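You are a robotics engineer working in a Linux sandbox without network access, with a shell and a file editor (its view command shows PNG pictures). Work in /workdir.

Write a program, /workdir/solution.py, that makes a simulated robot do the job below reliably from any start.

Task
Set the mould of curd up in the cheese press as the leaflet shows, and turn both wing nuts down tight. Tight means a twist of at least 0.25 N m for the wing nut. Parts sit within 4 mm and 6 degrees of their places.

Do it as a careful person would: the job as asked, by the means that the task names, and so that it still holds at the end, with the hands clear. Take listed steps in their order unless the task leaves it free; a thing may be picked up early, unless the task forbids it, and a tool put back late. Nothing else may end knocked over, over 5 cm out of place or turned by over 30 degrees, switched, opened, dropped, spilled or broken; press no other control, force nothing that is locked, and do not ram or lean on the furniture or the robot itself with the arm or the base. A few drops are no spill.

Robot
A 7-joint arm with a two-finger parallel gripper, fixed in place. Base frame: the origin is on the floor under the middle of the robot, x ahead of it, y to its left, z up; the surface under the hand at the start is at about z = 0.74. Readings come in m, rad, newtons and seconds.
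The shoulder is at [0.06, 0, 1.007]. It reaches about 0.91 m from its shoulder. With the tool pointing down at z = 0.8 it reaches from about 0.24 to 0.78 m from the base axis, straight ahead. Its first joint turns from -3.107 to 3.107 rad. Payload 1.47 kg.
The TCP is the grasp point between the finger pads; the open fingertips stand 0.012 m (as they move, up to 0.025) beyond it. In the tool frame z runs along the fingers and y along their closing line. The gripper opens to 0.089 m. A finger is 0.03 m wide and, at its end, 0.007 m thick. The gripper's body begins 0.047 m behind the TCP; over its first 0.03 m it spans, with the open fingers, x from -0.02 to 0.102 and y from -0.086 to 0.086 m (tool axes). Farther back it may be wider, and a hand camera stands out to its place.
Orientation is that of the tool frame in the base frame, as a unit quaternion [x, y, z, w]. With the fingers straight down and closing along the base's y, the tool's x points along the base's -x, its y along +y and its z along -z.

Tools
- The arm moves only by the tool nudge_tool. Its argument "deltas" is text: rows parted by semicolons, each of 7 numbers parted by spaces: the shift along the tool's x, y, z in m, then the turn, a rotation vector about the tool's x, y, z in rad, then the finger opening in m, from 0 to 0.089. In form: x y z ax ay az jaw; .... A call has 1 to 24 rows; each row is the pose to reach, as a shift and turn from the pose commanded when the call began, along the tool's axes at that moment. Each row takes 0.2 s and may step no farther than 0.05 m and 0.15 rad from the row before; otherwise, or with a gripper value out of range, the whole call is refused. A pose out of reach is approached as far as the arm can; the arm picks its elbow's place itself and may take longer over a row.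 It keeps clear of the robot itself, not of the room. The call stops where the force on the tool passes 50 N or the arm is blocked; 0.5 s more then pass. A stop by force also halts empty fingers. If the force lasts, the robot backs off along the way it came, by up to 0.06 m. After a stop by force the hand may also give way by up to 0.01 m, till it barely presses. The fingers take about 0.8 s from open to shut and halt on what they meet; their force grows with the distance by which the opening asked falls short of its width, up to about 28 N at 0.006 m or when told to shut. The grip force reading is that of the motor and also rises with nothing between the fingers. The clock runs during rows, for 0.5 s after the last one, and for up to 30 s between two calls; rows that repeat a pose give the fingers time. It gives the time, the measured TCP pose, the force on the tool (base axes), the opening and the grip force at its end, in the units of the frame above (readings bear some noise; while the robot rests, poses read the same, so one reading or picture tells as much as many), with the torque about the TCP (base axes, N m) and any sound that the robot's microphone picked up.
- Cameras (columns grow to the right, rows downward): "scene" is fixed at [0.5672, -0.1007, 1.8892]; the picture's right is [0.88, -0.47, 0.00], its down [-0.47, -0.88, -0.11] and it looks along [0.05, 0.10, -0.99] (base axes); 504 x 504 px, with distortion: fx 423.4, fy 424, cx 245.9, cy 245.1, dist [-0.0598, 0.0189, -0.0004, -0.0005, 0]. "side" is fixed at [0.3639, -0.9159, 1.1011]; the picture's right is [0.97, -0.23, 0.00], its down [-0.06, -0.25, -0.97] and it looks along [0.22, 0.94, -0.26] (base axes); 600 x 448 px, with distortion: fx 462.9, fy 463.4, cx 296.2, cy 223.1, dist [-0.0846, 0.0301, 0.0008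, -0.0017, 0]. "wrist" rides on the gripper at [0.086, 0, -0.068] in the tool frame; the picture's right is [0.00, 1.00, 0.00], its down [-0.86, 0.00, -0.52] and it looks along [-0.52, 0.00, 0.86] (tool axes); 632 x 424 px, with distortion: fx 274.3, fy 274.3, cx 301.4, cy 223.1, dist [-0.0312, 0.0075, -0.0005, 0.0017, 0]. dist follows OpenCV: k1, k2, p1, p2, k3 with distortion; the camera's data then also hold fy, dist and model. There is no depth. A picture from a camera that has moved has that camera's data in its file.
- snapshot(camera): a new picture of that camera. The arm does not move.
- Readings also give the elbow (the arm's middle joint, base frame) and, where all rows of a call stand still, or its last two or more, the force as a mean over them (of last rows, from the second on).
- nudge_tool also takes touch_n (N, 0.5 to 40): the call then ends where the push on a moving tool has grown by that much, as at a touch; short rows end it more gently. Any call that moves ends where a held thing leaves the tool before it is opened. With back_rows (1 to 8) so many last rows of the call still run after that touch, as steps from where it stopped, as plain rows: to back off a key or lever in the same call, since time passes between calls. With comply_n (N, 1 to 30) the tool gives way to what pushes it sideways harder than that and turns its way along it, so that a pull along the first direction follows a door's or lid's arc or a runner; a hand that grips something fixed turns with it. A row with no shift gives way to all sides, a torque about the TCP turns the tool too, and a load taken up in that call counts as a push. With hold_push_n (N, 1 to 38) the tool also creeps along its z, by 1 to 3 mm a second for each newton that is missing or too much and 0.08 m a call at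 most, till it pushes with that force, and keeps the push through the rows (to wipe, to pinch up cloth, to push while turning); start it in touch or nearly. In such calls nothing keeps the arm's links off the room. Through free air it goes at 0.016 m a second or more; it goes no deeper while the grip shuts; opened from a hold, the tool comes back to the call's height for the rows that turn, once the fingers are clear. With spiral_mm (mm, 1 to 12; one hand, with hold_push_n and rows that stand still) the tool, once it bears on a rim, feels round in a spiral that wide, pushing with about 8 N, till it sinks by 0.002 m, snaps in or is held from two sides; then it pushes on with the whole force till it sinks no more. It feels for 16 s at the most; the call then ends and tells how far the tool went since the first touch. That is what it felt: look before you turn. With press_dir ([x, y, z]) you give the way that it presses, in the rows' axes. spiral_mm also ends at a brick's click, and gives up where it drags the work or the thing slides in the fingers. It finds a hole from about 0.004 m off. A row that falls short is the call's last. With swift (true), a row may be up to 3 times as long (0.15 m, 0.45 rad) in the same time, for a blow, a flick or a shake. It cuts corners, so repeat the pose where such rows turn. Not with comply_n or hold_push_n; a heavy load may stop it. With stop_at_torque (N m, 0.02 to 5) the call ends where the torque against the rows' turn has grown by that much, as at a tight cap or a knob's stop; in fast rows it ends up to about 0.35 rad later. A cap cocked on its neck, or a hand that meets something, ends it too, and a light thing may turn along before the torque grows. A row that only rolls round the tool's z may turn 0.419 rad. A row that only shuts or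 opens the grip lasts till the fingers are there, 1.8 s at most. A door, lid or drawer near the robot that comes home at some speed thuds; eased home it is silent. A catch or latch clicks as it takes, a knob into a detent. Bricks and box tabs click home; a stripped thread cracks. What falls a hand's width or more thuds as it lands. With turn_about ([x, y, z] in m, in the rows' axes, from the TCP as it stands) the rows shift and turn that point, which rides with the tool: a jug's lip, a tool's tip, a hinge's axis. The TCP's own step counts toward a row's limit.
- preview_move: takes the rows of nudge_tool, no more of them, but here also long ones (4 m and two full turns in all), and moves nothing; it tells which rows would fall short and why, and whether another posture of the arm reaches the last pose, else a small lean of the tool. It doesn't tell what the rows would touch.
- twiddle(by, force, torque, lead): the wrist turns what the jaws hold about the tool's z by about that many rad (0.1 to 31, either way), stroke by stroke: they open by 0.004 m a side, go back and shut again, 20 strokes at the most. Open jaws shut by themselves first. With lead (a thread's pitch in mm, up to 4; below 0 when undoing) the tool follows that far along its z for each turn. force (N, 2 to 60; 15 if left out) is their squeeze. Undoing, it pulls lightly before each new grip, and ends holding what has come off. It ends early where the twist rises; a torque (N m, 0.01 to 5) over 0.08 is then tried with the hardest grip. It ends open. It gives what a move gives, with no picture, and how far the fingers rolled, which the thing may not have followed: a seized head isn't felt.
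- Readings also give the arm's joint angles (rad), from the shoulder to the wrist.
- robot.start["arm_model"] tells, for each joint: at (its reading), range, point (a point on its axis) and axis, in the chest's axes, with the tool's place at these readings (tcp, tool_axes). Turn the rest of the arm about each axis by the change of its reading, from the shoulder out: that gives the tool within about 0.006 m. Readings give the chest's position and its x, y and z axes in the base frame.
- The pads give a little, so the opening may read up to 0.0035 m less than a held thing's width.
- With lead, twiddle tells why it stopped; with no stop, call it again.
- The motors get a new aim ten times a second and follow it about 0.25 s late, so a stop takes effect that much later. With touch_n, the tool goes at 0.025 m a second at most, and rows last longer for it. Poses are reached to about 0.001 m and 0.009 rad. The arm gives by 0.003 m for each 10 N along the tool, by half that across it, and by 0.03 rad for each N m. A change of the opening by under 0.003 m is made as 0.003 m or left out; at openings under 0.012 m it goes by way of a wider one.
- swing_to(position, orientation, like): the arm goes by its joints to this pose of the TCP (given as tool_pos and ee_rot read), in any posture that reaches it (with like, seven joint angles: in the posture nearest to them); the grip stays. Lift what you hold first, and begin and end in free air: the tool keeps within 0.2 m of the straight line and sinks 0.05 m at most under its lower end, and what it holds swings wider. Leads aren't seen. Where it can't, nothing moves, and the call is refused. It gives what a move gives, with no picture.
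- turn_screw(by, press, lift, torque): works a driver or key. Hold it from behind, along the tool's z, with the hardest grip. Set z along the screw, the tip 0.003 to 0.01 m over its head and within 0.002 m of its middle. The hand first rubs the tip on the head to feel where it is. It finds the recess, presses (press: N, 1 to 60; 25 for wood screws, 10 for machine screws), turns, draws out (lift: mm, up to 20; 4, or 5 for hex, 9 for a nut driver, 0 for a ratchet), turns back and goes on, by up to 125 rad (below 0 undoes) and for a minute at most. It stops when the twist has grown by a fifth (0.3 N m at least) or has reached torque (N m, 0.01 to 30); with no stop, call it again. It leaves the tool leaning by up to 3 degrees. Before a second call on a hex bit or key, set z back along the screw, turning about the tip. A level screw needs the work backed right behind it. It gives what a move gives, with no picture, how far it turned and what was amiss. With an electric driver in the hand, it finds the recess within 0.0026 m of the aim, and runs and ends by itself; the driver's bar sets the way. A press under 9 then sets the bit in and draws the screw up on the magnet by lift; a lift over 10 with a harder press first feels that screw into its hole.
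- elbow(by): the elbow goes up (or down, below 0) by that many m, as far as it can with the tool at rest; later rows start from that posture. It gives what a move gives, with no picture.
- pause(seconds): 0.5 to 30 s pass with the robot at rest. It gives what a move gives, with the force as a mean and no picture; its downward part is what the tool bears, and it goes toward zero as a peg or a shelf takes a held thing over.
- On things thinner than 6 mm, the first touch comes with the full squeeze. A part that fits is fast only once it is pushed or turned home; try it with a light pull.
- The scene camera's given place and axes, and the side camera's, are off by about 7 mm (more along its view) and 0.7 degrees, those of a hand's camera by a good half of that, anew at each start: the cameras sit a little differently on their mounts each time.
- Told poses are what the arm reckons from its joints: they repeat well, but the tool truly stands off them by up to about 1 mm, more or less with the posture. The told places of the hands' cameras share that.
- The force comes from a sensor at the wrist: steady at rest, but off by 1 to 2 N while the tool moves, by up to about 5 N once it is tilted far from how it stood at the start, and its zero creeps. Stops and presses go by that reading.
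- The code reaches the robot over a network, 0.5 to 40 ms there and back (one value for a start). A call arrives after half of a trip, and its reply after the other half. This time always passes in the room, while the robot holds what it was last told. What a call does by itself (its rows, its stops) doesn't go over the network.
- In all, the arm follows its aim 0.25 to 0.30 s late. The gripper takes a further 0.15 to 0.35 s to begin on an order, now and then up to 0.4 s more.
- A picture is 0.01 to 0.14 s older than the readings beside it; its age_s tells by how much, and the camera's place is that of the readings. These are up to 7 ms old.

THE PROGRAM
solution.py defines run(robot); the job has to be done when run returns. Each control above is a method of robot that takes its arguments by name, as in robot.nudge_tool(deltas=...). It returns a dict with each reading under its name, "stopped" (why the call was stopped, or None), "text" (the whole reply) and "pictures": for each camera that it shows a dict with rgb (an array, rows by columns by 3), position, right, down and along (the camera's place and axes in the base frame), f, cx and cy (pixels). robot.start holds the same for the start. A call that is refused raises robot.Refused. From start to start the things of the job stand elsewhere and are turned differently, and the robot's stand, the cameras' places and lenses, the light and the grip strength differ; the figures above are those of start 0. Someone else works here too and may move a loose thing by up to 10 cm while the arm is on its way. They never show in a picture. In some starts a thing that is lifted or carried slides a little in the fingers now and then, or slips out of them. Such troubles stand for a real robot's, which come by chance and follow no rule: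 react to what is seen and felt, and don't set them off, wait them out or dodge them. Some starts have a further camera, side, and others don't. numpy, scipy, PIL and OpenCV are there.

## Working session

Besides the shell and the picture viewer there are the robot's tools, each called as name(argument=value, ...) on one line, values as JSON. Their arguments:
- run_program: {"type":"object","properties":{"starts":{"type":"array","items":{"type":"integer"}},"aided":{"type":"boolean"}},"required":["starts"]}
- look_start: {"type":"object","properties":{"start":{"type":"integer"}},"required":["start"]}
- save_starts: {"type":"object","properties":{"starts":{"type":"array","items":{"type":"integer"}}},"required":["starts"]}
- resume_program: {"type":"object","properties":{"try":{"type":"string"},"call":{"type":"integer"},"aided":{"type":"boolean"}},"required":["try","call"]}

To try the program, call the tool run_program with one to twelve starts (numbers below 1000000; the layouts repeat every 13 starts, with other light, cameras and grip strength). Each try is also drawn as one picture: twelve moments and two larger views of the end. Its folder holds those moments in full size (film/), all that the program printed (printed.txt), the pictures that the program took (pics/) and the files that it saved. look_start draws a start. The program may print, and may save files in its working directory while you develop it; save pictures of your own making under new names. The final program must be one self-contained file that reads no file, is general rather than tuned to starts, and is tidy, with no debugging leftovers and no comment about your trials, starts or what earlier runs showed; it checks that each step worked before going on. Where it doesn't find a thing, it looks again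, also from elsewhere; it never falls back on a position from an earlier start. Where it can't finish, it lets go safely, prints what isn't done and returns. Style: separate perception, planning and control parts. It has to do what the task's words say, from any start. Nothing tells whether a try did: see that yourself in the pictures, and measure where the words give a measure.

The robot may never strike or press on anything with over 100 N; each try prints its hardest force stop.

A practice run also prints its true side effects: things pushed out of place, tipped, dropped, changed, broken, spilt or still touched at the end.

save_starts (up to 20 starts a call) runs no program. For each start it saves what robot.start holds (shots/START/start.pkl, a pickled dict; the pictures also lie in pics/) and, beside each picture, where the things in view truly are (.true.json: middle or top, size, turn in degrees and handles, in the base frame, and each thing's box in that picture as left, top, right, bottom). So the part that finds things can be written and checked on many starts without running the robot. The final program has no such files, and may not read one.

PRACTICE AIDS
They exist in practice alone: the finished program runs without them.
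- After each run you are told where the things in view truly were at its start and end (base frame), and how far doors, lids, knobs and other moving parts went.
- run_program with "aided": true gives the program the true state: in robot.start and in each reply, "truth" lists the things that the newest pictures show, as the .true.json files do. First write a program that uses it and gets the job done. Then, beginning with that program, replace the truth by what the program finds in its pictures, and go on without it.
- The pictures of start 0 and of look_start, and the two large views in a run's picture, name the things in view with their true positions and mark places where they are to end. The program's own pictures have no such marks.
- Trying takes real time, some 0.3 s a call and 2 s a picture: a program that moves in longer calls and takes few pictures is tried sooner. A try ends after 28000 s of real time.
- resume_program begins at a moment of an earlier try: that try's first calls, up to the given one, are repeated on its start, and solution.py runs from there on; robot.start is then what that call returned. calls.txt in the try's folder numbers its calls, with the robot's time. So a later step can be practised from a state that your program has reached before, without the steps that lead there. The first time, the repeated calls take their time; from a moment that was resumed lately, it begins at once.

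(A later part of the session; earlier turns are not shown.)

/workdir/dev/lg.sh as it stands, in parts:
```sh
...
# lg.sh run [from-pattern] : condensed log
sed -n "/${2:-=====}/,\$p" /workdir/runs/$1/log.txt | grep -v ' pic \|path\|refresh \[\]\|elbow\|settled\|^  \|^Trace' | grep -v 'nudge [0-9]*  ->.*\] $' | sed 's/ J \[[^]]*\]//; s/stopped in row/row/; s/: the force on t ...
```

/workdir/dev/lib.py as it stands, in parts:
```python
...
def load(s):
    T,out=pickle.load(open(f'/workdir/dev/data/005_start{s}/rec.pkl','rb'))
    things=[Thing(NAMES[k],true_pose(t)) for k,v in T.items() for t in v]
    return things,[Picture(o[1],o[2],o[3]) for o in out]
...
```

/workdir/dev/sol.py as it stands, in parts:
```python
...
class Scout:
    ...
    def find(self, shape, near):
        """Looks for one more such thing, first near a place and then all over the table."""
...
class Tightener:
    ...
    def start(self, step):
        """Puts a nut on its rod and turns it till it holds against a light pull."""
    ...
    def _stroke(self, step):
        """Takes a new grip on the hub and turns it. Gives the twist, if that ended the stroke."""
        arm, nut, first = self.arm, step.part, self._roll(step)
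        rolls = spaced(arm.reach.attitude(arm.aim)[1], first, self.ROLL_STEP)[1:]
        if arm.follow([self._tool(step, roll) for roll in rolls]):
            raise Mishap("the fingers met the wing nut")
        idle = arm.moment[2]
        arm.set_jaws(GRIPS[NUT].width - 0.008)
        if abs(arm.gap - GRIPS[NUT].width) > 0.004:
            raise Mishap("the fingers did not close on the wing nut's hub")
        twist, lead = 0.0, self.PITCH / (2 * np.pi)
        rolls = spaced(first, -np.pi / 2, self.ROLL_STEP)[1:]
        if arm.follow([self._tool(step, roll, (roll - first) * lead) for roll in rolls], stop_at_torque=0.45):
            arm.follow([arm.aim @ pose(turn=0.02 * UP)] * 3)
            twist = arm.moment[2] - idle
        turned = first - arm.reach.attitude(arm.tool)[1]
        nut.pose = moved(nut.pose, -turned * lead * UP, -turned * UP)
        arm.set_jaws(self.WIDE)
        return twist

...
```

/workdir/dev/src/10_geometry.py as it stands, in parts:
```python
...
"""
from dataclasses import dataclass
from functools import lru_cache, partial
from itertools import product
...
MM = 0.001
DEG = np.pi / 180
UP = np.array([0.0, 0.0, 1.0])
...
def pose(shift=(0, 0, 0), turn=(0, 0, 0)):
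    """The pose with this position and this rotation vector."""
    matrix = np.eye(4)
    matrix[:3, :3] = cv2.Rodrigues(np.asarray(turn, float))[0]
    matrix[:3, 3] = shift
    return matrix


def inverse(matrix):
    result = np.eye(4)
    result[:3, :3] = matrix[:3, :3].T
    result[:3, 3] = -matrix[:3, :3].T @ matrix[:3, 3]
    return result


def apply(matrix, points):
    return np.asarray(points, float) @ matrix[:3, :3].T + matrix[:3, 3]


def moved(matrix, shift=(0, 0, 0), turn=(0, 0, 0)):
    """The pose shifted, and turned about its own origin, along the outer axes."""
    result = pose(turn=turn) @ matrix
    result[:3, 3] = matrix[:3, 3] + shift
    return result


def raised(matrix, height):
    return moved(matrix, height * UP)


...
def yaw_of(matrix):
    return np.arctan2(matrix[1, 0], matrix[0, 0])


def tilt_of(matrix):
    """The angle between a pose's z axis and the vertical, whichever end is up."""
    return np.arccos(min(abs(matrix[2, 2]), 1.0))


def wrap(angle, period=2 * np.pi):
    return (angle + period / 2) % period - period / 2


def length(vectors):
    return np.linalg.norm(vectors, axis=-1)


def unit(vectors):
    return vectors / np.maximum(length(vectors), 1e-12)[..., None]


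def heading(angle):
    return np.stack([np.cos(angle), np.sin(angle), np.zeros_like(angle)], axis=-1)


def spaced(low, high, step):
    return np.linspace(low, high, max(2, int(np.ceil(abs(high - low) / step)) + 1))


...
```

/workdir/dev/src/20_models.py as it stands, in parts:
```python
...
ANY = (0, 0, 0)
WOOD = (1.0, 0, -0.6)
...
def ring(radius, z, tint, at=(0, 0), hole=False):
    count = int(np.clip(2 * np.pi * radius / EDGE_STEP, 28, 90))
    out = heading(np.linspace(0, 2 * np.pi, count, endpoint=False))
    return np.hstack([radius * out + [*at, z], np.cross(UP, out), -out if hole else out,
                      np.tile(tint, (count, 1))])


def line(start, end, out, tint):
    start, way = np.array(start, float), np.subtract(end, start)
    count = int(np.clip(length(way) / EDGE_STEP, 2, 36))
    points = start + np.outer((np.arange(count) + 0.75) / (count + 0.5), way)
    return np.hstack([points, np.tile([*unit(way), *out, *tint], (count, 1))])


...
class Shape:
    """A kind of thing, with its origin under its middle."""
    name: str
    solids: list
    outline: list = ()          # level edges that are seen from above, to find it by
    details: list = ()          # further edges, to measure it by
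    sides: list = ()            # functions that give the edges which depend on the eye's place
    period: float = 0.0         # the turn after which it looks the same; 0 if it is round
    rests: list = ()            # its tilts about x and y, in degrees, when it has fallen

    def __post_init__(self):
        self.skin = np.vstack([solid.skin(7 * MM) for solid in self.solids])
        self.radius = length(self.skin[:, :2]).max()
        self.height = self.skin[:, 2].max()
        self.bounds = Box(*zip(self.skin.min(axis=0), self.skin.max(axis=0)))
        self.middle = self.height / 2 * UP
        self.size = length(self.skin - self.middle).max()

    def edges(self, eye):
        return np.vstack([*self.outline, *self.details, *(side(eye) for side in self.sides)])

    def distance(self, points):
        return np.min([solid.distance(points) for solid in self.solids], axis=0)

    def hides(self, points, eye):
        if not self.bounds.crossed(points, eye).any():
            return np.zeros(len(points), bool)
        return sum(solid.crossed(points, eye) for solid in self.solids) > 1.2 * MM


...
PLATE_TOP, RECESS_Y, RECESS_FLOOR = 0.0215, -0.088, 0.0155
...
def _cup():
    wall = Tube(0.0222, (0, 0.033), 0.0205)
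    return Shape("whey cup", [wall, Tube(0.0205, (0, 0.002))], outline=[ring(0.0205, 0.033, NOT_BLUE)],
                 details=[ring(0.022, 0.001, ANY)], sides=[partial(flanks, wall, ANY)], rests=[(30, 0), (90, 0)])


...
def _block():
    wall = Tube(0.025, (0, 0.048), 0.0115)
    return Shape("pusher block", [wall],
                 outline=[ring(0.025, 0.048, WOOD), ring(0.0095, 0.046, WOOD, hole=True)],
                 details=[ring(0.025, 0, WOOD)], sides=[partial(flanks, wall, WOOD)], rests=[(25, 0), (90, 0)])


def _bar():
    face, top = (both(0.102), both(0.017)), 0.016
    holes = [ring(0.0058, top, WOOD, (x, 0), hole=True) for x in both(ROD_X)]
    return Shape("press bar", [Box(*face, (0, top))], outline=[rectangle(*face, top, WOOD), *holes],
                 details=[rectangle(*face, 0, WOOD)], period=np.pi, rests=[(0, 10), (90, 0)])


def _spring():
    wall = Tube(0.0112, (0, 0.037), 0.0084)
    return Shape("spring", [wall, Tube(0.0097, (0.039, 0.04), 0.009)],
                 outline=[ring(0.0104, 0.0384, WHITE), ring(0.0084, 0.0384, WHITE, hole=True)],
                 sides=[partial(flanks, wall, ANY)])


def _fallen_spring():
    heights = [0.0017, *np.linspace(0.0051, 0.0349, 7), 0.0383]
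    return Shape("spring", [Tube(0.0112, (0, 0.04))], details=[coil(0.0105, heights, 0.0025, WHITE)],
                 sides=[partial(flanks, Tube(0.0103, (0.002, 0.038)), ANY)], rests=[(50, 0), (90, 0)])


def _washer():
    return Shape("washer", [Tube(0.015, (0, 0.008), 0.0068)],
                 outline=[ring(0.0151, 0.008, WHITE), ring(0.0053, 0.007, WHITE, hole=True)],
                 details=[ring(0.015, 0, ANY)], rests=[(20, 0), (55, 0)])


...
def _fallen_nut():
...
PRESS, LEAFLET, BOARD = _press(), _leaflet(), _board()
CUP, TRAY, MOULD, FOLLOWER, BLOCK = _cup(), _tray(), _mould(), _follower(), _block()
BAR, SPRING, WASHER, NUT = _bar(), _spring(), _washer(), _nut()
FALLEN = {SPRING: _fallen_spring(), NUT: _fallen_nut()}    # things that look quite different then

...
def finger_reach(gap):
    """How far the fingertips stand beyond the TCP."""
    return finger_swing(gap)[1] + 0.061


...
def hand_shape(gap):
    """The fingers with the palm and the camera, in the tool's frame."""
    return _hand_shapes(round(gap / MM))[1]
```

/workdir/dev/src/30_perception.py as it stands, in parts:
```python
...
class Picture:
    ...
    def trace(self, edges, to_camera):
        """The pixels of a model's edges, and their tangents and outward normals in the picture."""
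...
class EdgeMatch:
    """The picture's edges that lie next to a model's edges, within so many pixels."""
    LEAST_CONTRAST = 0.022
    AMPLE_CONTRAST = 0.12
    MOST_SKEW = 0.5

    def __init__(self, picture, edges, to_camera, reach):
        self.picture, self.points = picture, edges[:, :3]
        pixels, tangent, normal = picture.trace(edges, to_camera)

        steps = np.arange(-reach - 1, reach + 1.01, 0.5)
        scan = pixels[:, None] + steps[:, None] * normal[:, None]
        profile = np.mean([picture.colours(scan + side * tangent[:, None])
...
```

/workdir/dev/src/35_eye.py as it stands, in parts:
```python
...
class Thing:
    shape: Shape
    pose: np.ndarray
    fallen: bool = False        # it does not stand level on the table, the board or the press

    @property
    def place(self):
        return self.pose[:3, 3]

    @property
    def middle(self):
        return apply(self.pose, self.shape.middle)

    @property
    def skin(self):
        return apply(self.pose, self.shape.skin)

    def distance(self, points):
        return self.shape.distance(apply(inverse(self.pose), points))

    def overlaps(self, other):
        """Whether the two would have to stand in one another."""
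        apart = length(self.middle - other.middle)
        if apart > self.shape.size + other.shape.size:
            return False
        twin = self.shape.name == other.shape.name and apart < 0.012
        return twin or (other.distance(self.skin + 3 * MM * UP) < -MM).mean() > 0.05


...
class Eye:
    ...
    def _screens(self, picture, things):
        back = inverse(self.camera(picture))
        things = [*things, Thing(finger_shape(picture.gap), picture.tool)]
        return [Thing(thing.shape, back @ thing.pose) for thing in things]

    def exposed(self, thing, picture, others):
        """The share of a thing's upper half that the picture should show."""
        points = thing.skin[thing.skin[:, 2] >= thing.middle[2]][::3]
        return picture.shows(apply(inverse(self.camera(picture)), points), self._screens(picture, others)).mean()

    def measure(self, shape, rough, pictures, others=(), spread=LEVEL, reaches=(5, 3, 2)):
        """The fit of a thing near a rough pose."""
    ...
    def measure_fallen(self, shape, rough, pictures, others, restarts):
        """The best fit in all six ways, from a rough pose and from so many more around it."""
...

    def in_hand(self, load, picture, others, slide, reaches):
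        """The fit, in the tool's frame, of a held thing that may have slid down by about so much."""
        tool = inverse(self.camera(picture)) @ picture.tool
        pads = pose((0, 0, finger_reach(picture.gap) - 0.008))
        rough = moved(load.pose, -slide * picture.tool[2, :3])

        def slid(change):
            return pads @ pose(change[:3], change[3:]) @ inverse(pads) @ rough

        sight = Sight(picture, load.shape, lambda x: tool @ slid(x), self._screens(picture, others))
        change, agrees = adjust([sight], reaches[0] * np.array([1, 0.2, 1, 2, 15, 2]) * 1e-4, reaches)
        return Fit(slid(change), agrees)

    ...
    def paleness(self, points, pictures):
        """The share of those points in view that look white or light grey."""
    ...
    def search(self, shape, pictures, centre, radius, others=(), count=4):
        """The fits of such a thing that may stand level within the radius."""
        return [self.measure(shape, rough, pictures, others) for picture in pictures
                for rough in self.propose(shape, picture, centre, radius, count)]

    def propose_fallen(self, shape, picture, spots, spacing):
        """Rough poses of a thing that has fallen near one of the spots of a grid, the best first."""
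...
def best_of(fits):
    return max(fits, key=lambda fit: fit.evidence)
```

```bash
cd /workdir/dev && tail -n 150 data/012_start6/log.txt | sed 's/ J \[[^]]*\]//; s/stopped in row/row/; s/ t [0-9]*//; s/  */ /g; s/stop_at_torque/sat/' | grep -v 'path\|pic' | tail -n 88 | cut -c1-135; grep -n -A12 "hold_push_n': 3}" data/012_start6/log.txt | head -14 | sed 's/ J \[[^]]*\]//; s/stopped in row/row/; s/ t [0-9]*//; s/  */ /g' | cut -c1-140
```

```text
[403] nudge 1 -> [ 609.2 16. 1007. ] F [-0.3 -0.3 0.3] M [ 6. -5. 0.] gap 20.4 
[404] nudge 23 {'sat': 0.45} -> [ 609. 12.9 1006.1] F [-0.1 -3.8 0.8] M [ 4. -2. 4.] gap 20.4 
[405] nudge 1 -> [ 609. 15.5 1005.9] F [-0.2 -0.3 0.4] M [ 5. -2. 1.] gap 64.0 
[405] stroke 0.082 twist 0.0 z 992.2
[406] nudge 23 -> [ 609.4 15.6 1006.9] F [-0.3 -0.2 0.8] M [ 5. -5. 0.] gap 64.0 
[407] nudge 1 -> [ 609. 15.8 1006.2] F [-0.6 -0.4 0.6] M [ 7. -5. 0.] gap 20.4 
[408] nudge 23 {'sat': 0.45} -> [ 609.2 13.1 1005.5] F [-0.2 -2.7 0.6] M [ 6. -7. 5.] gap 20.4 
[409] nudge 1 -> [ 609.1 15.8 1006.3] F [-0.3 -0.5 0.4] M [ 9. -4. 0.] gap 64.0 
[409] stroke 0.082 twist 0.0 z 991.5
[410] nudge 2 -> [ 608.8 15.7 1035.2] F [-0.2 -0.3 0.3] M [ 5. -2. 1.] gap 64.0 
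[411] press True 0.84 d [ 0.3 -0.2 0. ] -0.04 err[-0. 1. -0.9] yaw -0.1
[412] nudge 24 -> [ 600.5 145.5 1036.1] F [-0.4 -0.4 0.5] M [ 7. -6. 0.] gap 64.0 
[413] nudge 7 -> [ 598.1 179. 1036.4] F [-0.4 -0.2 0.5] M [ 4. -5. 0.] gap 64.0 
[414] nudge 4 -> [ 598. 178.7 1006.1] F [-0.2 -0.9 0.2] M [14. -3. 1.] gap 64.0 
[415] nudge 1 -> [ 597.8 179. 1006.3] F [-0.4 -0.2 0.3] M [ 4. -5. 1.] gap 64.0 
[416] nudge 1 -> [ 597.6 178.9 1006.2] F [-0.4 -0.2 0.3] M [ 4. -6. 0.] gap 20.4 
[417] nudge 23 {'sat': 0.45} -> [ 598.3 177.4 1005.4] F [-0.9 -3.8 0.8] M [ 7. -5. 3.] gap 20.4 
[418] nudge 1 -> [ 597.9 179. 1005.2] F [-0.5 -0.2 0.6] M [ 5. -6. 0.] gap 63.6 
[418] stroke -0.082 twist 0.0 z 991.1
[419] nudge 23 -> [ 597.6 179.2 1005.4] F [-0.4 -0.5 0.5] M [ 9. -6. 1.] gap 63.6 
[420] nudge 1 -> [ 597.6 179.2 1005.5] F [-0.4 -0.5 0.6] M [ 7. -2. 1.] gap 20.4 
[421] nudge 23 {'sat': 0.45} -> [ 598.2 177.1 1004.9] F [-0.9 -3.4 0.8] M [ 4. -9. 9.] gap 20.4 
[422] nudge 1 -> [ 597.7 178.8 1004.4] F [-0.4 -0.3 0.6] M [ 5. -5. 1.] gap 64.0 
[422] stroke -0.082 twist 0.0 z 990.3
[423] nudge 2 -> [ 598. 179. 1034.3] F [-0.2 -0.6 0.2] M [10. -3. 1.] gap 64.0 
[424] press True 0.84 d [0.1 0. 0. ] 0.05 err[ 0.1 1. -0.9] yaw -0.0
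[425] nudge 24 -> [ 608.6 21.9 1035.6] F [-0.3 -0.4 0.4] M [ 7. -4. 1.] gap 64.0 
[426] nudge 2 -> [ 609.9 15.5 1035.8] F [-0.4 -0.3 0.5] M [ 6. -6. 1.] gap 64.0 
[427] nudge 4 -> [ 609.3 15.5 1005.9] F [-0.2 -0.5 0.6] M [ 8. -3. 1.] gap 64.0 
[428] nudge 1 -> [ 609.2 15.4 1005.7] F [-0.3 -0.3 0.5] M [ 6. -4. 1.] gap 64.0 
[429] nudge 1 -> [ 609. 15.4 1005.7] F [-0.4 -0.3 0.6] M [ 5. -4. 1.] gap 20.4 
[430] nudge 23 {'sat': 0.45} -> [ 609.1 13.8 1005. ] F [-0.3 -3.9 0.6] M [ 0. -5. 14.] gap 20.4 
[431] nudge 1 -> [ 609. 15.5 1004.9] F [-0.4 -0.4 0.4] M [ 8. -4. 1.] gap 64.0 
[431] stroke 0.082 twist 0.0 z 990.7
[432] nudge 23 -> [ 609. 15. 1005.1] F [-0.1 0. 0.7] M [ 1. -2. 0.] gap 64.0 
[433] nudge 1 -> [ 608.9 15.4 1004.9] F [-0.6 -0.4 0.6] M [ 8. -3. 1.] gap 20.4 
[434] nudge 23 {'sat': 0.45} -> [ 608.9 14.8 1004.4] F [-2.5 -1.6 0.6] M [ 6. -2. 31.] gap 21.2 STOP row 14: the torque grew by the amo
[435] nudge 3 -> [ 608.9 14.8 1004.4] F [-3.8 -2.4 0.9] M [11. -5. 72.] gap 21.2 
[436] nudge 1 -> [ 608.9 15.1 1004.4] F [-0.3 -0.4 0.5] M [ 8. -4. 1.] gap 63.6 
[436] stroke 0.082 twist 0.72 z 990.3
[437] nudge 2 -> [ 609.7 14. 1034.4] F [-0.3 -0.4 0.4] M [ 8. -4. 1.] gap 63.6 
[438] press True 0.6 d [-0.5 0.2 0. ] -0.08 err[ 0.6 1.3 -0.9] yaw -0.1
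[439] nudge 19 -> [ 598.9 179.6 1034.9] F [-0.3 -0.6 0.4] M [10. -3. 1.] gap 63.6 
[440] nudge 4 -> [ 599.3 179.3 1005. ] F [-0.3 -0.5 0.7] M [ 8. -2. 1.] gap 63.6 
[441] nudge 1 -> [ 599.2 179.2 1005. ] F [-0.1 -0.4 0.6] M [ 7. -1. 1.] gap 63.6 
[442] nudge 1 -> [ 597.7 179.3 1005. ] F [-0.5 -0.1 0. ] M [ 4. -6. 1.] gap 63.6 
[443] nudge 1 -> [ 597.7 179.4 1005.2] F [-0.3 -0.4 0.4] M [ 7. -4. 1.] gap 63.6 
[444] nudge 1 -> [ 597.5 179.3 1005.1] F [0.5 0. 0.5] M [ 5. -2. 2.] gap 20.4 
[445] nudge 23 {'sat': 0.45} -> [ 598. 178.5 1004.6] F [ 0.8 -1.4 0.3] M [ 5. -17. 29.] gap 20.8 
[446] nudge 1 -> [ 597.8 178.9 1004.6] F [-0.4 -0.5 0.4] M [ 9. -5. 1.] gap 64.3 
[446] stroke -0.082 twist 0.0 z 989.6
[447] nudge 23 -> [ 598.4 178.7 1005. ] F [-0.3 -0.4 0.5] M [ 7. -3. 2.] gap 64.3 
[448] nudge 1 -> [ 597.9 178.9 1004.5] F [-0.8 -0.5 0.4] M [ 7. -4. 6.] gap 20.8 
[449] nudge 23 {'sat': 0.45} -> [ 598.3 178.3 1004.2] F [ 0.8 -1.3 0.3] M [ 3. -4. 37.] gap 20.8 STOP row 3: the torque grew by the amo
[450] nudge 3 -> [ 598.3 178.3 1004.2] F [ 0. -1.4 0.4] M [ 6. -4. 67.] gap 21.2 
[451] nudge 1 -> [ 598.2 178.3 1004.2] F [-0.2 -0.2 0.5] M [ 6. -1. 1.] gap 63.6 
[451] stroke -0.082 twist 0.65 z 989.5
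[452] nudge 2 -> [ 598.1 179.3 1034.1] F [-0.3 -0.2 0.3] M [ 6. -4. 0.] gap 63.6 
[453] press True 0.83 d [-0.2 -0.2 0. ] -0.16 err[ 0.6 1.2 -0.9] yaw 0.7
[454] nudge 18 -> [ 606. 15.3 1034.9] F [-0.3 -0.5 0.4] M [10. -3. 1.] gap 63.6 
[455] nudge 4 -> [ 605.2 15.3 1004.7] F [-0.2 -0.4 0.5] M [ 8. -3. 1.] gap 63.6 
[456] nudge 1 -> [ 607.4 15.4 1004.1] F [-0.2 -0.3 0.5] M [ 8. -3. 1.] gap 63.6 
[457] nudge 1 -> [ 608.5 15.6 1005.7] F [-0.3 -0.4 0.4] M [ 8. -3. 1.] gap 63.6 
[458] nudge 1 -> [ 608.4 14.7 1005.2] F [-0.2 -0.1 0.6] M [ 4. -3. 1.] gap 63.6 
[459] nudge 1 -> [ 608.4 14.7 1005.2] F [-0.3 -0.4 0.3] M [ 8. -4. 1.] gap 63.6 
[460] nudge 1 -> [ 608.3 14.6 1005.1] F [-0.4 -0.8 0.5] M [ 6. -3. 33.] gap 21.2 
[461] nudge 11 {'sat': 0.45} -> [ 607.9 14.6 1004.8] F [-1.3 -1.1 0.5] M [10. -2. 49.] gap 21.2 STOP row 2: the torque grew by the amou
[462] nudge 3 -> [ 607.9 14.6 1004.8] F [-2.1 -1.2 1.5] M [10. 4. 71.] gap 21.6 
[463] nudge 1 -> [ 608. 14.5 1004.7] F [-0.2 -0.4 0.5] M [ 8. -2. 0.] gap 63.6 
[463] stroke 0.082 twist 0.7 z 990.3
[464] nudge 2 -> [ 607.9 14.4 1034.9] F [ 0. -0.5 0.1] M [10. 2. 1.] gap 63.6 
[465] press True 0.68 d [2. 0.4 0. ] -0.15 err[ 2.9 1.7 -0.9] yaw 0.6
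[466] nudge 18 -> [ 602.4 180.6 1034.1] F [-0.1 -0.4 0.4] M [ 7. -1. 1.] gap 63.6 
[467] nudge 4 -> [ 603.2 180.2 1004.2] F [-0.3 -0.3 0.6] M [ 7. -4. 1.] gap 63.6 
[468] nudge 1 -> [ 601.2 179.9 1004.6] F [-0.2 -0.5 0.5] M [ 9. -2. 1.] gap 63.6 
[469] nudge 1 -> [ 601.2 179.9 1004.2] F [-0.2 -0.5 0.4] M [ 9. -2. 1.] gap 63.6 
[470] nudge 1 -> [ 600.1 181.2 1004.5] F [-0.1 -0.5 0.4] M [ 9. -1. 1.] gap 63.6 
[471] nudge 1 -> [ 600.2 181. 1004.5] F [-0.1 -0.5 0.3] M [9. 0. 1.] gap 63.6 
[472] nudge 1 -> [ 598.1 179.9 1004.1] F [-5.3 -2.5 1.8] M [ 9. -8. 60.] gap 21.6 
[473] nudge 22 {'sat': 0.45} -> [ 601.3 179. 1003.7] F [ 4.8 -0.9 0.2] M [ 7. -6. 45.] gap 21.2 STOP row 3: the torque grew by the amou
[474] nudge 3 -> [ 601.3 179. 1003.7] F [ 4.6 -1.1 0.5] M [ 7. -14. 68.] gap 21.6 
[475] nudge 1 -> [ 601.3 178.9 1003.6] F [-0.3 -0.4 0.5] M [ 7. -4. 1.] gap 64.0 
[475] stroke -0.082 twist 0.67 z 989.5
[476] nudge 2 -> [ 599.5 180.1 1034.5] F [-0.1 0. 0.3] M [2. 0. 0.] gap 64.0 
[477] press False 0.35 d [0. 0. 0.] 0.00 err[ 3.9 -0.3 -0.9] yaw 3.6
[478] nudge 19 -> [ 542.8 89.2 1090.4] F [-0.8 -0.2 0.4] M [ 5. -8. 2.] gap 64.0 
[479] look [('wing nut', [0.602, 0.014, 0.991], 0), ('wing nut', [0.601, 0.178, 0.99], 0)]
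[479] cpu 35 real 1358
501:[314] nudge 23 {'hold_push_n': 3} -> [ 597.6 178. 1012.6] F [ 0.3 -3. 1.6] M [ 5. -4. 6.] gap 20.4 
502-[315] nudge 11 {'touch_n': 6} -> [ 597.6 178. 1012.6] F [ 0.4 -1.4 0.8] M [ 7. -8. 2.] gap 20.4 STOP row 11: the force on the tool chang
503-[316] nudge 1 -> [ 597.1 178.8 1012.5] F [-0.3 -0.2 0.2] M [ 5. -4. 3.] gap 64.3 
504-[316] seated wing nut [-81.2 -0.2 244.7] r[-0.2 -0.5 14.1]
505-[317] nudge 23 -> [ 597. 179.1 1012.8] F [-0.3 -0.3 0.2] M [ 6. -4. 2.] gap 64.3 
506-[318] nudge 1 -> [ 597.1 179. 1012.9] F [-0.3 -0.3 0.2] M [ 7. -3. 2.] gap 20.4 
507-[319] nudge 23 {'stop_at_torque': 0.45} -> [ 598. 177.2 1012. ] F [-1. -3.2 0.4] M [ 1. -2. 5.] gap 20.4 
508-[320] nudge 1 -> [ 597.8 179.7 1012. ] F [-0.3 -0.4 0.2] M [ 8. -4. 2.] gap 64.0 
509-[320] stroke -0.082 twist 0.0 z 997.1
510-[321] nudge 23 -> [ 598. 179.2 1011.5] F [-0.4 -0.2 0.2] M [ 6. -6. 2.] gap 64.0 
511-[322] nudge 1 -> [ 597. 179. 1011.8] F [-0.5 -0.3 0.3] M [ 5. -1. 2.] gap 20.4 
512-[323] nudge 23 {'stop_at_torque': 0.45} -> [ 597.7 177.2 1011.1] F [-0.8 -3.3 0.4] M [-8. -1. 6.] gap 20.4 
513-[324] nudge 1 -> [ 597.5 179.6 1011.2] F [-0.4 -0.3 0.2] M [ 6. -4. 2.] gap 64.0 
--
```

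```bash
cd /workdir/dev && python - <<'E'
import re
def sub(f,a,b,n=1):
    s=open(f).read(); assert a in s,(f,a); open(f,'w').write(s.replace(a,b) if n==0 else s.replace(a,b,n))
f='src/10_geometry.py'
sub(f,'''def tilt_of(matrix):
    """The angle between a pose's z axis and the vertical, whichever end is up."""
    return np.arccos(min(abs(matrix[2, 2]), 1.0))
''','''def alike(first, second, shift, turn):
    """Whether two poses differ by less than this shift and this turn."""
    change = inverse(first) @ second
    return length(change[:3, 3]) < shift and np.trace(change[:3, :3]) > 1 + 2 * np.cos(turn)
''')
sub(f,'from dataclasses import dataclass\n','from collections import Counter\nfrom dataclasses import dataclass\n')
f='src/20_models.py'
sub(f,'''when it has fallen

''','''when it has fallen
    reversible: bool = False    # it is the same upside down

''')
sub(f,'''    def hides(self, points, eye):''','''    def lean(self, cosine):
        """How far it is from upright, given the upward part of its z axis."""
        return np.arccos(np.clip(np.abs(cosine) if self.reversible else cosine, -1, 1))

    def hides(self, points, eye):''')
sub(f,'''                 details=[ring(0.022, 0.001, ANY)], sides=[partial(flanks, wall, ANY)], rests=[(30, 0), (90, 0)])
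''','''                 details=[ring(0.022, 0.001, ANY)], sides=[partial(flanks, wall, ANY)])


def _fallen_cup():
    return Shape("whey cup", CUP.solids, CUP.outline, [*CUP.details, ring(0.0222, 0.033, ANY)], CUP.sides,
                 rests=[(30, 0), (90, 0), (180, 0)])
''')
sub(f,"sides=[partial(flanks, wall, WOOD)], rests=[(25, 0), (90, 0)])","sides=[partial(flanks, wall, WOOD)],\n                 rests=[(25, 0), (90, 0)], reversible=True)")
sub(f,"period=np.pi, rests=[(0, 10), (90, 0)])","period=np.pi, rests=[(0, 10), (0, 25), (90, 0)],\n                 reversible=True)")
sub(f,"                 sides=[partial(flanks, wall, ANY)])\n\n\ndef _fallen_spring","                 sides=[partial(flanks, wall, ANY)], reversible=True)\n\n\ndef _fallen_spring")
sub(f,"rests=[(20, 0), (55, 0)])","rests=[(20, 0), (55, 0), (90, 0)], reversible=True)")
sub(f,"FALLEN = {SPRING: _fallen_spring(), NUT: _fallen_nut()}    # things that look quite different then","FALLEN = {CUP: _fallen_cup(), SPRING: _fallen_spring(), NUT: _fallen_nut()}     # they show other edges then")
f='src/35_eye.py'
sub(f,'''    @property
    def skin(self):''','''    @property
    def lean(self):
        return self.shape.lean(self.pose[2, 2])

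    @property
    def look(self):
        return FALLEN.get(self.shape, self.shape) if self.fallen else self.shape

    @property
    def skin(self):''')
sub(f,"twin = self.shape.name == other.shape.name and","twin = self.shape is other.shape and")
sub(f,"def in_hand(self, load, picture, others, slide, reaches)","def in_hand(self, load, picture, slide, reaches)")
sub(f,"lambda x: tool @ slid(x), self._screens(picture, others))","lambda x: tool @ slid(x), self._screens(picture, ()))")
sub('src/30_perception.py','MOST_SKEW = 0.5','MOST_SKEW = 0.8')
E
cat > src/36_scene.py <<'E'
class Scene:
    """The things that have been seen, and where they are."""
    SURE = 0.55         # the share of a thing's edges that has to be seen to find it
    LIKELY = 0.35       # and to confirm it where it is expected
    CLEARLY = 0.15      # by how much it has to be greater to show that a thing has shifted
    NEAR = (8, 5, 3, 2)

    def __init__(self, eye, table):
        self.eye, self.table = eye, table
        self.press = None
        self.loose, self.seated = [], []
        self.last_seen = {}     # for each shape, the place at which one was last lost sight of
        self.footing = []       # points of the table on which something has been seen to stand

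    def things(self, but=None):
        return [thing for thing in (self.press, *self.seated, *self.loose) if thing not in (but, None)]

    def stock(self, shape):
        return [thing for thing in self.loose if thing.shape is shape]

    def forget(self, thing):
        """Notes that it is no longer known how and just where a thing lies."""
        self.loose = [other for other in self.loose if other is not thing]
        self.seated = [other for other in self.seated if other is not thing]
        self.last_seen[thing.shape] = thing.middle

    def on_table(self, place):
        hull = cv2.convexHull(np.float32(self.footing))
        return cv2.pointPolygonTest(hull, (float(place[0]), float(place[1])), False) >= 0

    def ground(self, place):
        """The height of the top on which a loose thing would stand there."""
        foot = np.array([[place[0], place[1], self.table + MM]])
        tops = {BOARD: BOARD.height, PRESS: PLATE_TOP}
        return self.table + max([tops[thing.shape] for thing in self.things()
                                 if thing.shape in tops and thing.distance(foot)[0] < 0], default=0)

    def _credible(self, shape, fits):
        """The fits that are sure and lie in no known thing, the best first."""
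        return [fit for fit in sorted(fits, key=lambda fit: -fit.evidence)
                if fit.share >= self.SURE and not any(map(Thing(shape, fit.pose).overlaps, self.things()))]

    def standing(self, shape, pictures, centre, radius):
        """The fits of such things that stand level in free places within the radius."""
        small = shape.radius < BOARD.radius / 2
        fits = []
        for top in (0, BOARD.height, PLATE_TOP) if small else (0,):
            middle = np.array([centre[0], centre[1], self.table + top])
            fits += self.eye.search(shape, pictures, middle, radius, self.things())
        return self._credible(shape, [fit for fit in fits
                                      if abs(self.ground(fit.pose[:3, 3]) - fit.pose[2, 3]) < MM])

    def lying(self, shape, picture, centre, radius):
        """The fits of such things that lie in any way, on the table or on other things."""
        look, spacing, spots = FALLEN.get(shape, shape), 0.08, []
        skins = np.vstack([thing.skin for thing in self.things() if thing.shape is not LEAFLET])
        span = np.arange(-int(radius / spacing), int(radius / spacing) + 1) * spacing
        for x, y in product(centre[0] + span, centre[1] + span):
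            heights = skins[np.abs(skins[:, :2] - [x, y]).max(axis=1) < spacing / 2, 2] - self.table
            spots += [np.array([x, y, self.table + 0.004 + 0.03 * level])
                      for level in {0, *np.rint(heights / 0.03)}]
        return self._credible(shape, [self.eye.measure_fallen(look, rough, [picture], self.things(), 3)
                                      for rough in self.eye.propose_fallen(look, picture, spots, spacing)[:40]])

    def discover(self, shape, pictures, centre, radius, most):
        """Adds standing things of the shape, as far as they are seen, till there are so many."""
        if len(self.stock(shape)) >= most:
            return
        for fit in self.standing(shape, pictures, centre, radius):
            thing = Thing(shape, fit.pose)
            if shape is LEAFLET and not self._faces_robot(thing, pictures):
                continue
            if len(self.stock(shape)) < most and not any(map(thing.overlaps, self.loose)):
                self.loose.append(thing)
                self.footing.append(thing.place[:2])

    def _faces_robot(self, leaflet, pictures):
        white = self.eye.paleness(leaflet.skin[::20], pictures) > 0.5
        return white and leaflet.pose[:2, 1] @ unit(leaflet.place[:2]) > 0.3

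    def suspects(self, shape, picture, centre):
        """The places where one picture seems to show one more such thing, the likeliest first."""
        fits = self.standing(shape, [picture], centre, 0.2) + self.lying(shape, picture, centre, 0.2)
        places = []
        for fit in sorted(fits, key=lambda fit: -fit.share * fit.evidence):
            place = apply(fit.pose, shape.middle)
            if all(length(place - other) > 0.03 for other in places):
                places.append(place)
        return places

    def _borne_out(self, thing, pictures):
        """Whether a thing rests on something and shows in more than one picture."""
        gap = min(thing.skin[:, 2].min() - self.table, *(other.distance(thing.skin).min() for other in self.things()))
        shares = [self.eye.measure(thing.look, thing.pose, [picture], self.things(), reaches=(2,)).share
                  for picture in pictures]
        return abs(gap) < 0.005 and sorted(shares)[-2] > (self.LIKELY + self.SURE) / 2

    def examine(self, shape, pictures, place):
        """Adds and gives the thing at a place, if close pictures from several sides bear it out."""
        look, others = FALLEN.get(shape, shape), self.things()
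        fits = [self.eye.measure_fallen(look, fit.pose, pictures, others, 3)
                for picture in pictures for fit in self.lying(shape, picture, place, 0)[:3]]
        if fits:
            fits.append(self.eye.measure_fallen(look, best_of(fits).pose, pictures, others, 25))
        finds = [(fit.share, Thing(shape, fit.pose)) for fit in self.standing(shape, pictures, place, 0.04)[:1]]
        for fit in self._credible(shape, fits)[:1]:
            thing = Thing(shape, fit.pose, fallen=True)
            finds.append((fit.share - np.interp(thing.lean, (0.1, 0.2, 0.7), (0.3, 0.06, 0)), thing))
        for _, thing in sorted(finds, key=lambda find: -find[0]):
            if self._borne_out(thing, pictures):
                self.loose.append(thing)
                return thing
        return None

    def in_view(self, thing, picture):
        return self.eye.exposed(thing, picture, self.things(but=thing)) > 0.7

    def refresh(self, picture):
        """Measures the loose things in view anew, and follows those that have been moved."""
        for thing in [thing for thing in self.loose if thing.shape is not LEAFLET and not thing.fallen]:
            if self.in_view(thing, picture) and not self.confirm(thing, [picture], self.SURE):
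                self.loose.remove(thing)
                elsewhere = self.standing(thing.shape, [picture], thing.place, 0.13)
                thing.pose = elsewhere[0].pose if elsewhere else thing.pose
                self.loose.append(thing)

    def confirm(self, thing, pictures, least=LIKELY):
        """Measures a thing where it is expected. Tells whether it is there."""
        fit = best_of(self.eye.measure(thing.look, thing.pose, pictures, self.things(but=thing), reaches=reaches)
                      for reaches in (self.NEAR, self.NEAR[-2:]))
        if fit.share >= least:
            thing.pose = fit.pose
        return fit.share >= least

    def confirm_press(self, picture, held=()):
        """Measures the press anew. Tells whether it is still there or close by."""
        old, others = self.press.pose, [*self.things(but=self.press), *held]
        still = self.eye.measure(PRESS, old, [picture], others, (0.5 * MM, 0.5 * MM, 0, 0, 0, 0.002), (2, 2))
        shifted = self.eye.measure(PRESS, old, [picture], others, reaches=(12, *self.NEAR))
        if shifted.share > max(still.share + self.CLEARLY, self.SURE):
            self._move_press(shifted.pose)
            return True
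        if still.share >= self.LIKELY:
            self._move_press(moved(still.pose, (old - still.pose)[:3, 3] / 2))
        return still.share >= self.LIKELY

    def follow_press(self, pictures, held=()):
        """Looks for the press all round its last place. Tells whether it was found."""
        others = [*self.loose, *held]
        fits = self.eye.search(PRESS, pictures, self.press.place, 0.15, others)
        fit = best_of([self.eye.measure(PRESS, self.press.pose, pictures, others), *fits])
        if fit.share >= self.LIKELY:
            self._move_press(fit.pose)
        return fit.share >= self.LIKELY

    def _move_press(self, new):
        """What is seated in the press goes along with it."""
        change = new @ inverse(self.press.pose)
        for thing in (self.press, *self.seated):
            thing.pose = change @ thing.pose

    def follow_turn(self, thing, picture):
        """Measures how a thing is turned about its upright axis. Tells whether it was seen."""
        fit = best_of(self.eye.measure(thing.shape, pose(thing.place, yaw * UP), [picture])
                      for yaw in np.arange(0, thing.shape.period, 0.2))
        if fit.share >= self.LIKELY:
            thing.pose = pose(thing.place, yaw_of(fit.pose) * UP)
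        return fit.share >= self.LIKELY

    def follow_slide(self, load, picture):
        """Corrects the pose of the held thing if it has clearly slid in the fingers."""
        still = self.eye.in_hand(load, picture, 0, (2, 2))
        slid = best_of(self.eye.in_hand(load, picture, slide * MM, self.NEAR) for slide in (0, 4, 8, 12))
        if slid.share > max(still.share + self.CLEARLY, self.SURE):
            load.pose = slid.pose


E
cat > src/40_planning.py <<'E'
# ======================================================================================
# Planning
# ======================================================================================

FINGERS_DOWN = np.diag([1.0, -1.0, -1.0, 1.0])


def tool_pose(place, azimuth, tilt=0.0):
    """The camera stands toward the azimuth; with a tilt the fingers point that way too."""
    return pose(place, azimuth * UP) @ pose(turn=(0, -tilt, 0)) @ FINGERS_DOWN


class Reach:
    """What the arm reaches, and where its wrist and forearm then are, with the elbow up."""
    GIRTH = 0.05
    LEAST_SPARE = 0.004
    MOST_ROLL = 2.4

    def __init__(self, start):
        model = start["arm_model"]
        points, axes = np.array(model["point"]), np.array(model["axis"])
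        self.shoulder = start["chest position"] + points[1] @ np.array(start["chest axes"])
        self.upper_arm = length(points[3] - points[1])
        self.forearm = length(points[5] - points[3])
        self.kink = np.arccos(abs(unit(points[5] - points[3]) @ axes[4]))
        self.hand = (model["tcp"] - points[5]) @ axes[6]
        self.crank = length(cross(model["tcp"] - points[5], axes[6]))

    def bearing(self, place):
        return np.arctan2(place[1] - self.shoulder[1], place[0] - self.shoulder[0])

    def place(self, bearing, radius, z):
        return np.array([*self.shoulder[:2], z]) + radius * heading(bearing)

    def attitude(self, tool):
        """The tool's lean, as a level rotation vector, and its roll away from the arm's line."""
        axis = cross(-UP, tool[:3, 2])
        lean = unit(axis) * np.arctan2(length(axis), -tool[2, 2])
        return lean, wrap(yaw_of(pose(turn=-lean) @ tool) - self.bearing(tool[:3, 3]))

    def blend(self, start, end, shares):
        """Poses on the straight way to the end; the wrist rolls the way that its joint allows."""
        (lean, roll), (end_lean, end_roll) = self.attitude(start), self.attitude(end)
        azimuth = roll + self.bearing(start[:3, 3])
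        swing = end_roll + self.bearing(end[:3, 3]) - azimuth
        return [pose(start[:3, 3] + share * (end - start)[:3, 3], lean + share * (end_lean - lean))
                @ tool_pose((0, 0, 0), azimuth + share * swing) for share in shares]

    def through(self, start, waypoints, stride, turn):
        """Poses through the waypoints that are at most a stride and a turn apart."""
        tools = []
        for first, last in zip([start, *waypoints], waypoints):
            (lean, roll), (end_lean, end_roll) = self.attitude(first), self.attitude(last)
            swing = end_roll + self.bearing(last[:3, 3]) - roll - self.bearing(first[:3, 3])
            count = max(length((last - first)[:3, 3]) / stride, (abs(swing) + length(end_lean - lean)) / turn)
            tools += self.blend(first, last, np.linspace(0, 1, int(count) + 2)[1:])
        return tools

    def wrist(self, tool):
        """The wrist's centre, the axis about which it bends (to the left), and the forearm's way."""
        centre = back = tool[:3, 3] - self.hand * tool[:3, 2]
        for _ in range(3):
            span, ahead = length(centre - self.shoulder), heading(self.bearing(centre))
            fold = (span ** 2 + self.forearm ** 2 - self.upper_arm ** 2) / (2 * span * self.forearm)
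            rise = np.arcsin((centre - self.shoulder)[2] / span) - np.arccos(min(fold, 1)) - self.kink
            forearm = np.cos(rise) * ahead + np.sin(rise) * UP
            axis = unit(cross(forearm, tool[:3, 2]))
            axis *= np.sign(cross(ahead, axis)[2])
            centre = back - self.crank * cross(tool[:3, 2], axis)
        return centre, axis, forearm

    def wrist_line(self, tool):
        """Points along the middle of the wrist, of the motor at its side and of the forearm."""
        centre, axis, forearm = self.wrist(tool)
        return np.array([*(tool[:3, 3] - share * self.hand * tool[:3, 2] for share in (0.75, 1)), centre,
                         *(centre - 0.05 * axis - way * forearm for way in (0, 0.05, 0.1, 0.15))])

    def bend(self, tool):
        """The angle between forearm and hand. Near zero the wrist is apt to wind itself up."""
        _, axis, forearm = self.wrist(tool)
        return np.arctan2(cross(forearm, tool[:3, 2]) @ axis, forearm @ tool[:3, 2])

    def spare(self, tool):
        """By how much the arm could still stretch at this pose."""
        return self.upper_arm + self.forearm - length(self.wrist(tool)[0] - self.shoulder)

    def within(self, tool):
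        """The pose, drawn toward the robot as far as is needed to reach it."""
        inward = -2 * MM * heading(self.bearing(tool[:3, 3]))
        while self.spare(tool) < self.LEAST_SPARE and length((tool[:3, 3] - self.shoulder)[:2]) > 0.3:
            tool = moved(tool, inward)
        return tool

    def comfort(self, tool, rise):
        """How easily the arm takes a pose and rises from it; minus infinity if it cannot."""
        roll = abs(self.attitude(tool)[1])
        spare = min(self.spare(tool), self.spare(raised(tool, rise)))
        if roll > self.MOST_ROLL or spare < self.LEAST_SPARE / 2:
            return -np.inf
        return 0.4 * min(spare / 0.03, 1) + 0.25 * np.clip(self.bend(tool) / 0.35, 0, 1) - 0.06 * roll


E
cat > src/41_paths.py <<'E'
class Terrain:
    """A map of the things' heights, in copies that are widened by 0, 1, 2 and more cells."""
    CELL, SIZE, WIDEST = 0.004, 600, 5

    def __init__(self, things, floor):
        heights = np.full((self.SIZE, self.SIZE), floor, np.float32)
        for thing in things:
            np.maximum.at(heights, self._cells(thing.skin), thing.skin[:, 2])
        heights = cv2.morphologyEx(heights, cv2.MORPH_CLOSE, np.ones((3, 3)))
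        self.maps = np.array([cv2.dilate(heights, cv2.getStructuringElement(cv2.MORPH_ELLIPSE, (size, size)))
                              for size in range(1, 2 * self.WIDEST + 2, 2)])

    def _cells(self, points):
        cells = np.clip(np.rint(points[..., :2] / self.CELL).astype(int) + self.SIZE // 2, 0, self.SIZE - 1)
        return cells[..., 0], cells[..., 1]

    def headroom(self, points, margin):
        """How far each point is above all that stands within a margin of so many cells."""
        return points[..., 2] - self.maps[(margin, *self._cells(points))]

    def margin(self, points):
        """By how many cells each point is clear of the things at its sides."""
        return sum(self.headroom(points, margin) > 0.01 for margin in range(1, self.WIDEST + 1))


class Pilot:
    """Keeps the hand, the wrist and the load off the things."""
    OVERHEAD = 0.022            # how high they pass over a thing
    STRIDE, TURN = 0.025, 0.115
    ROUND_PRESS = [(0.17, 0, 0), (0.16, -0.17, 0), (0, -0.18, 0), (-0.16, -0.17, 0), (-0.17, 0, 0)]

    def __init__(self, reach, scene):
        self.reach, self.scene = reach, scene

    def room(self, tool, gap, things, load=None):
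        """The hand's least distance from the table and the things, as a share of what it should keep."""
        points = hand_shape(gap).skin[::3]
        wanted = np.minimum(0.005 + 0.13 * (finger_reach(gap) - points[:, 2]), 0.025)
        joints = self.reach.wrist_line(tool)
        points = np.vstack([apply(tool, points), joints])
        girth = np.append(np.zeros(len(wanted)), [self.reach.GIRTH] * len(joints))
        wanted = np.append(wanted, [0.03] * len(joints))
        least = min(1.0, ((points[:, 2] - girth - self.scene.table) / wanted).min())
        if load:
            carried = apply(tool, load.skin[::2])
            points, girth = np.vstack([points, carried]), np.append(girth, np.zeros(len(carried)))
            wanted = np.append(wanted, [0.018] * len(carried))
        for thing in things:
            if length(points - thing.middle).min() < thing.shape.size + self.reach.GIRTH + 0.03:
                local = apply(inverse(thing.pose), points)
                near = thing.shape.bounds.distance(local) - girth < wanted
                if near.any():
                    least = min(least, ((thing.shape.distance(local[near]) - girth[near]) / wanted[near]).min())
        return least

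    def room_above(self, tool, gap, things, rise):
        """The least room on the way straight down to a pose from so far above it."""
        least = 1.0
        for height in spaced(4 * MM, rise, 0.025):
            if least > 0:
                least = min(least, self.room(raised(tool, height), gap, things))
        return least

    def viewpoint(self, place, z, gap):
        """A free pose, at least so high, from which the camera looks down on a place."""
        bearing = self.reach.bearing(place)
        spot = self.reach.place(bearing, max(length((place - self.reach.shoulder)[:2]) - 0.06, 0.27), z)
        tools = [self.reach.within(tool_pose(spot, bearing, tilt * DEG)) for tilt in (25, 15, 5, -5)]
        tool = next((tool for tool in tools if self.reach.bend(tool) > 0.3), tools[-1])
        while self.room(tool, gap, self.scene.things()) < 1:
            tool = self.reach.within(raised(tool, 0.02))
        return tool

    def _points(self, tool, gap, load):
        """Points of the load, of the hand and of the wrist's lower side."""
        ball = self.reach.GIRTH * unit(np.array(list(product((-2, -1, 1, 2), (-2, -1, 1, 2), (-2, 0)))))
        wrist = (self.reach.wrist_line(tool)[:, None] + ball).reshape(-1, 3)
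        parts = [load.skin] if load else []
        return np.vstack([apply(tool, np.vstack([*parts, hand_shape(gap).skin[::2]])), wrist])

    def clearing(self, tool, gap, load):
        """How far the hand has to rise to bring itself and its load clear of all things."""
        terrain = Terrain(self.scene.things(), self.scene.table)
        return max(self.OVERHEAD - terrain.headroom(self._points(tool, gap, load), 1).min(), 0)

    def _routes(self, start, end):
        """Rows of poses to the end, with no regard to their height: straight, and round the press."""
        corners = list(apply(self.scene.press.pose, self.ROUND_PRESS)) if self.scene.press else []
        detours = [corners[first:last + 1] for last in range(len(corners)) for first in range(last + 1)]
        for detour in [[], *detours, *(detour[::-1] for detour in detours if len(detour) > 1)]:
            ways = np.cumsum(length(np.diff([start[:3, 3], *detour, end[:3, 3]], axis=0)[:, :2]))
            if not detour or ways[-1] < 2.2 * length((end - start)[:2, 3]):
                turns = self.reach.blend(start, end, ways[:-1] / max(ways[-1], MM))
                waypoints = [moved(tool, (corner - tool[:3, 3]) * [1, 1, 0]) for tool, corner in zip(turns, detour)]
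                yield [start, *self.reach.through(start, [*waypoints, end], self.STRIDE, self.TURN)]

    def _heights(self, route, terrain, gap, load):
        """The least heights at which a route is clear. Its margins are narrow only near cramped ends."""
        points = np.float32([self._points(tool, gap, load) for tool in route])
        heights = np.array([tool[2, 3] for tool in route])
        widest = np.where(np.arange(points.shape[1]) < (len(load.skin) if load else 0), 3, terrain.WIDEST)
        ends = [(end[:, :2], terrain.margin(end)) for end in (points[0], points[-1])]
        needs = []
        for share in (0, 0.33, 0.67, 1):
            between = points[:-1] + share * np.diff(points, axis=0)
            margins = [margin + length(between[..., :2] - end) / 0.025 for end, margin in ends]
            headroom = terrain.headroom(between, np.minimum(np.minimum(*margins), widest).astype(int))
            needs.append(heights[:-1] + share * np.diff(heights) + self.OVERHEAD - headroom.min(axis=1))
        needs = [heights[0], *np.max(needs, axis=0), heights[-1]]
        return np.maximum(needs[:-1], needs[1:])

    def _cost(self, way, load):
        """A way's length. It counts for more where a load would fall far, or into the press."""
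        places = np.array([tool[:3, 3] for tool in way])
        weights = np.ones(len(way))
        if load:
            middles = np.array([apply(tool, load.middle) for tool in way])
            fall = np.clip(middles[:, 2] - load.shape.height / 2 - self.scene.table, 0, 0.15)
            middles[:, 2] = self.scene.table
            weights += fall / np.where(self.scene.press.distance(middles) < 0.02, 0.025, 0.05)
        return length(np.diff(places, axis=0)) @ (weights[:-1] + weights[1:]) / 2

    def path(self, start, end, gap, load=None):
        """Waypoints of the best clear way to the end, if there is one.

        A load is carried low. The empty hand stays above any part that may stand where it is not expected.
        """
        things, ways = self.scene.things(), []
        terrain = Terrain(things, self.scene.table + (0 if load else MOULD.height))
        for route in self._routes(start, end):
            least = self._heights(route, terrain, gap, load)
            level = np.minimum(np.maximum.accumulate(least), np.maximum.accumulate(least[::-1])[::-1])
            apart = self.STRIDE * np.abs(np.subtract.outer(*[np.arange(len(route))] * 2))
            for heights, slope in ((least, 4), (level, 4)) if load else ((level, 1),):
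                heights = (heights - slope * apart).max(axis=1)
                ways.append([start, *(raised(tool, z - tool[2, 3]) for tool, z in zip(route, heights)), end])
        cramped = min(0.35, *(self.room(tool, gap, things, load) - 0.05 for tool in (start, end)))
        for way in sorted(ways, key=lambda way: self._cost(way, load)):
            way = [self.reach.within(tool) for before, tool in zip(way, way[1:]) if not alike(before, tool, 1e-4, 1e-3)]
            if all(self.room(tool, gap, things, load) > cramped for tool in self.reach.through(start, way, 0.015, 0.1)):
                return way or [end]
        return None


E
python - <<'E'
f='/workdir/dev/src/10_geometry.py'
s=open(f).read()
s=s.replace('''def heading(angle):''','''def cross(a, b):
    return np.array([a[1] * b[2] - a[2] * b[1], a[2] * b[0] - a[0] * b[2], a[0] * b[1] - a[1] * b[0]])


def heading(angle):''')
open(f,'w').write(s)
E
```

```text
(no output)
```

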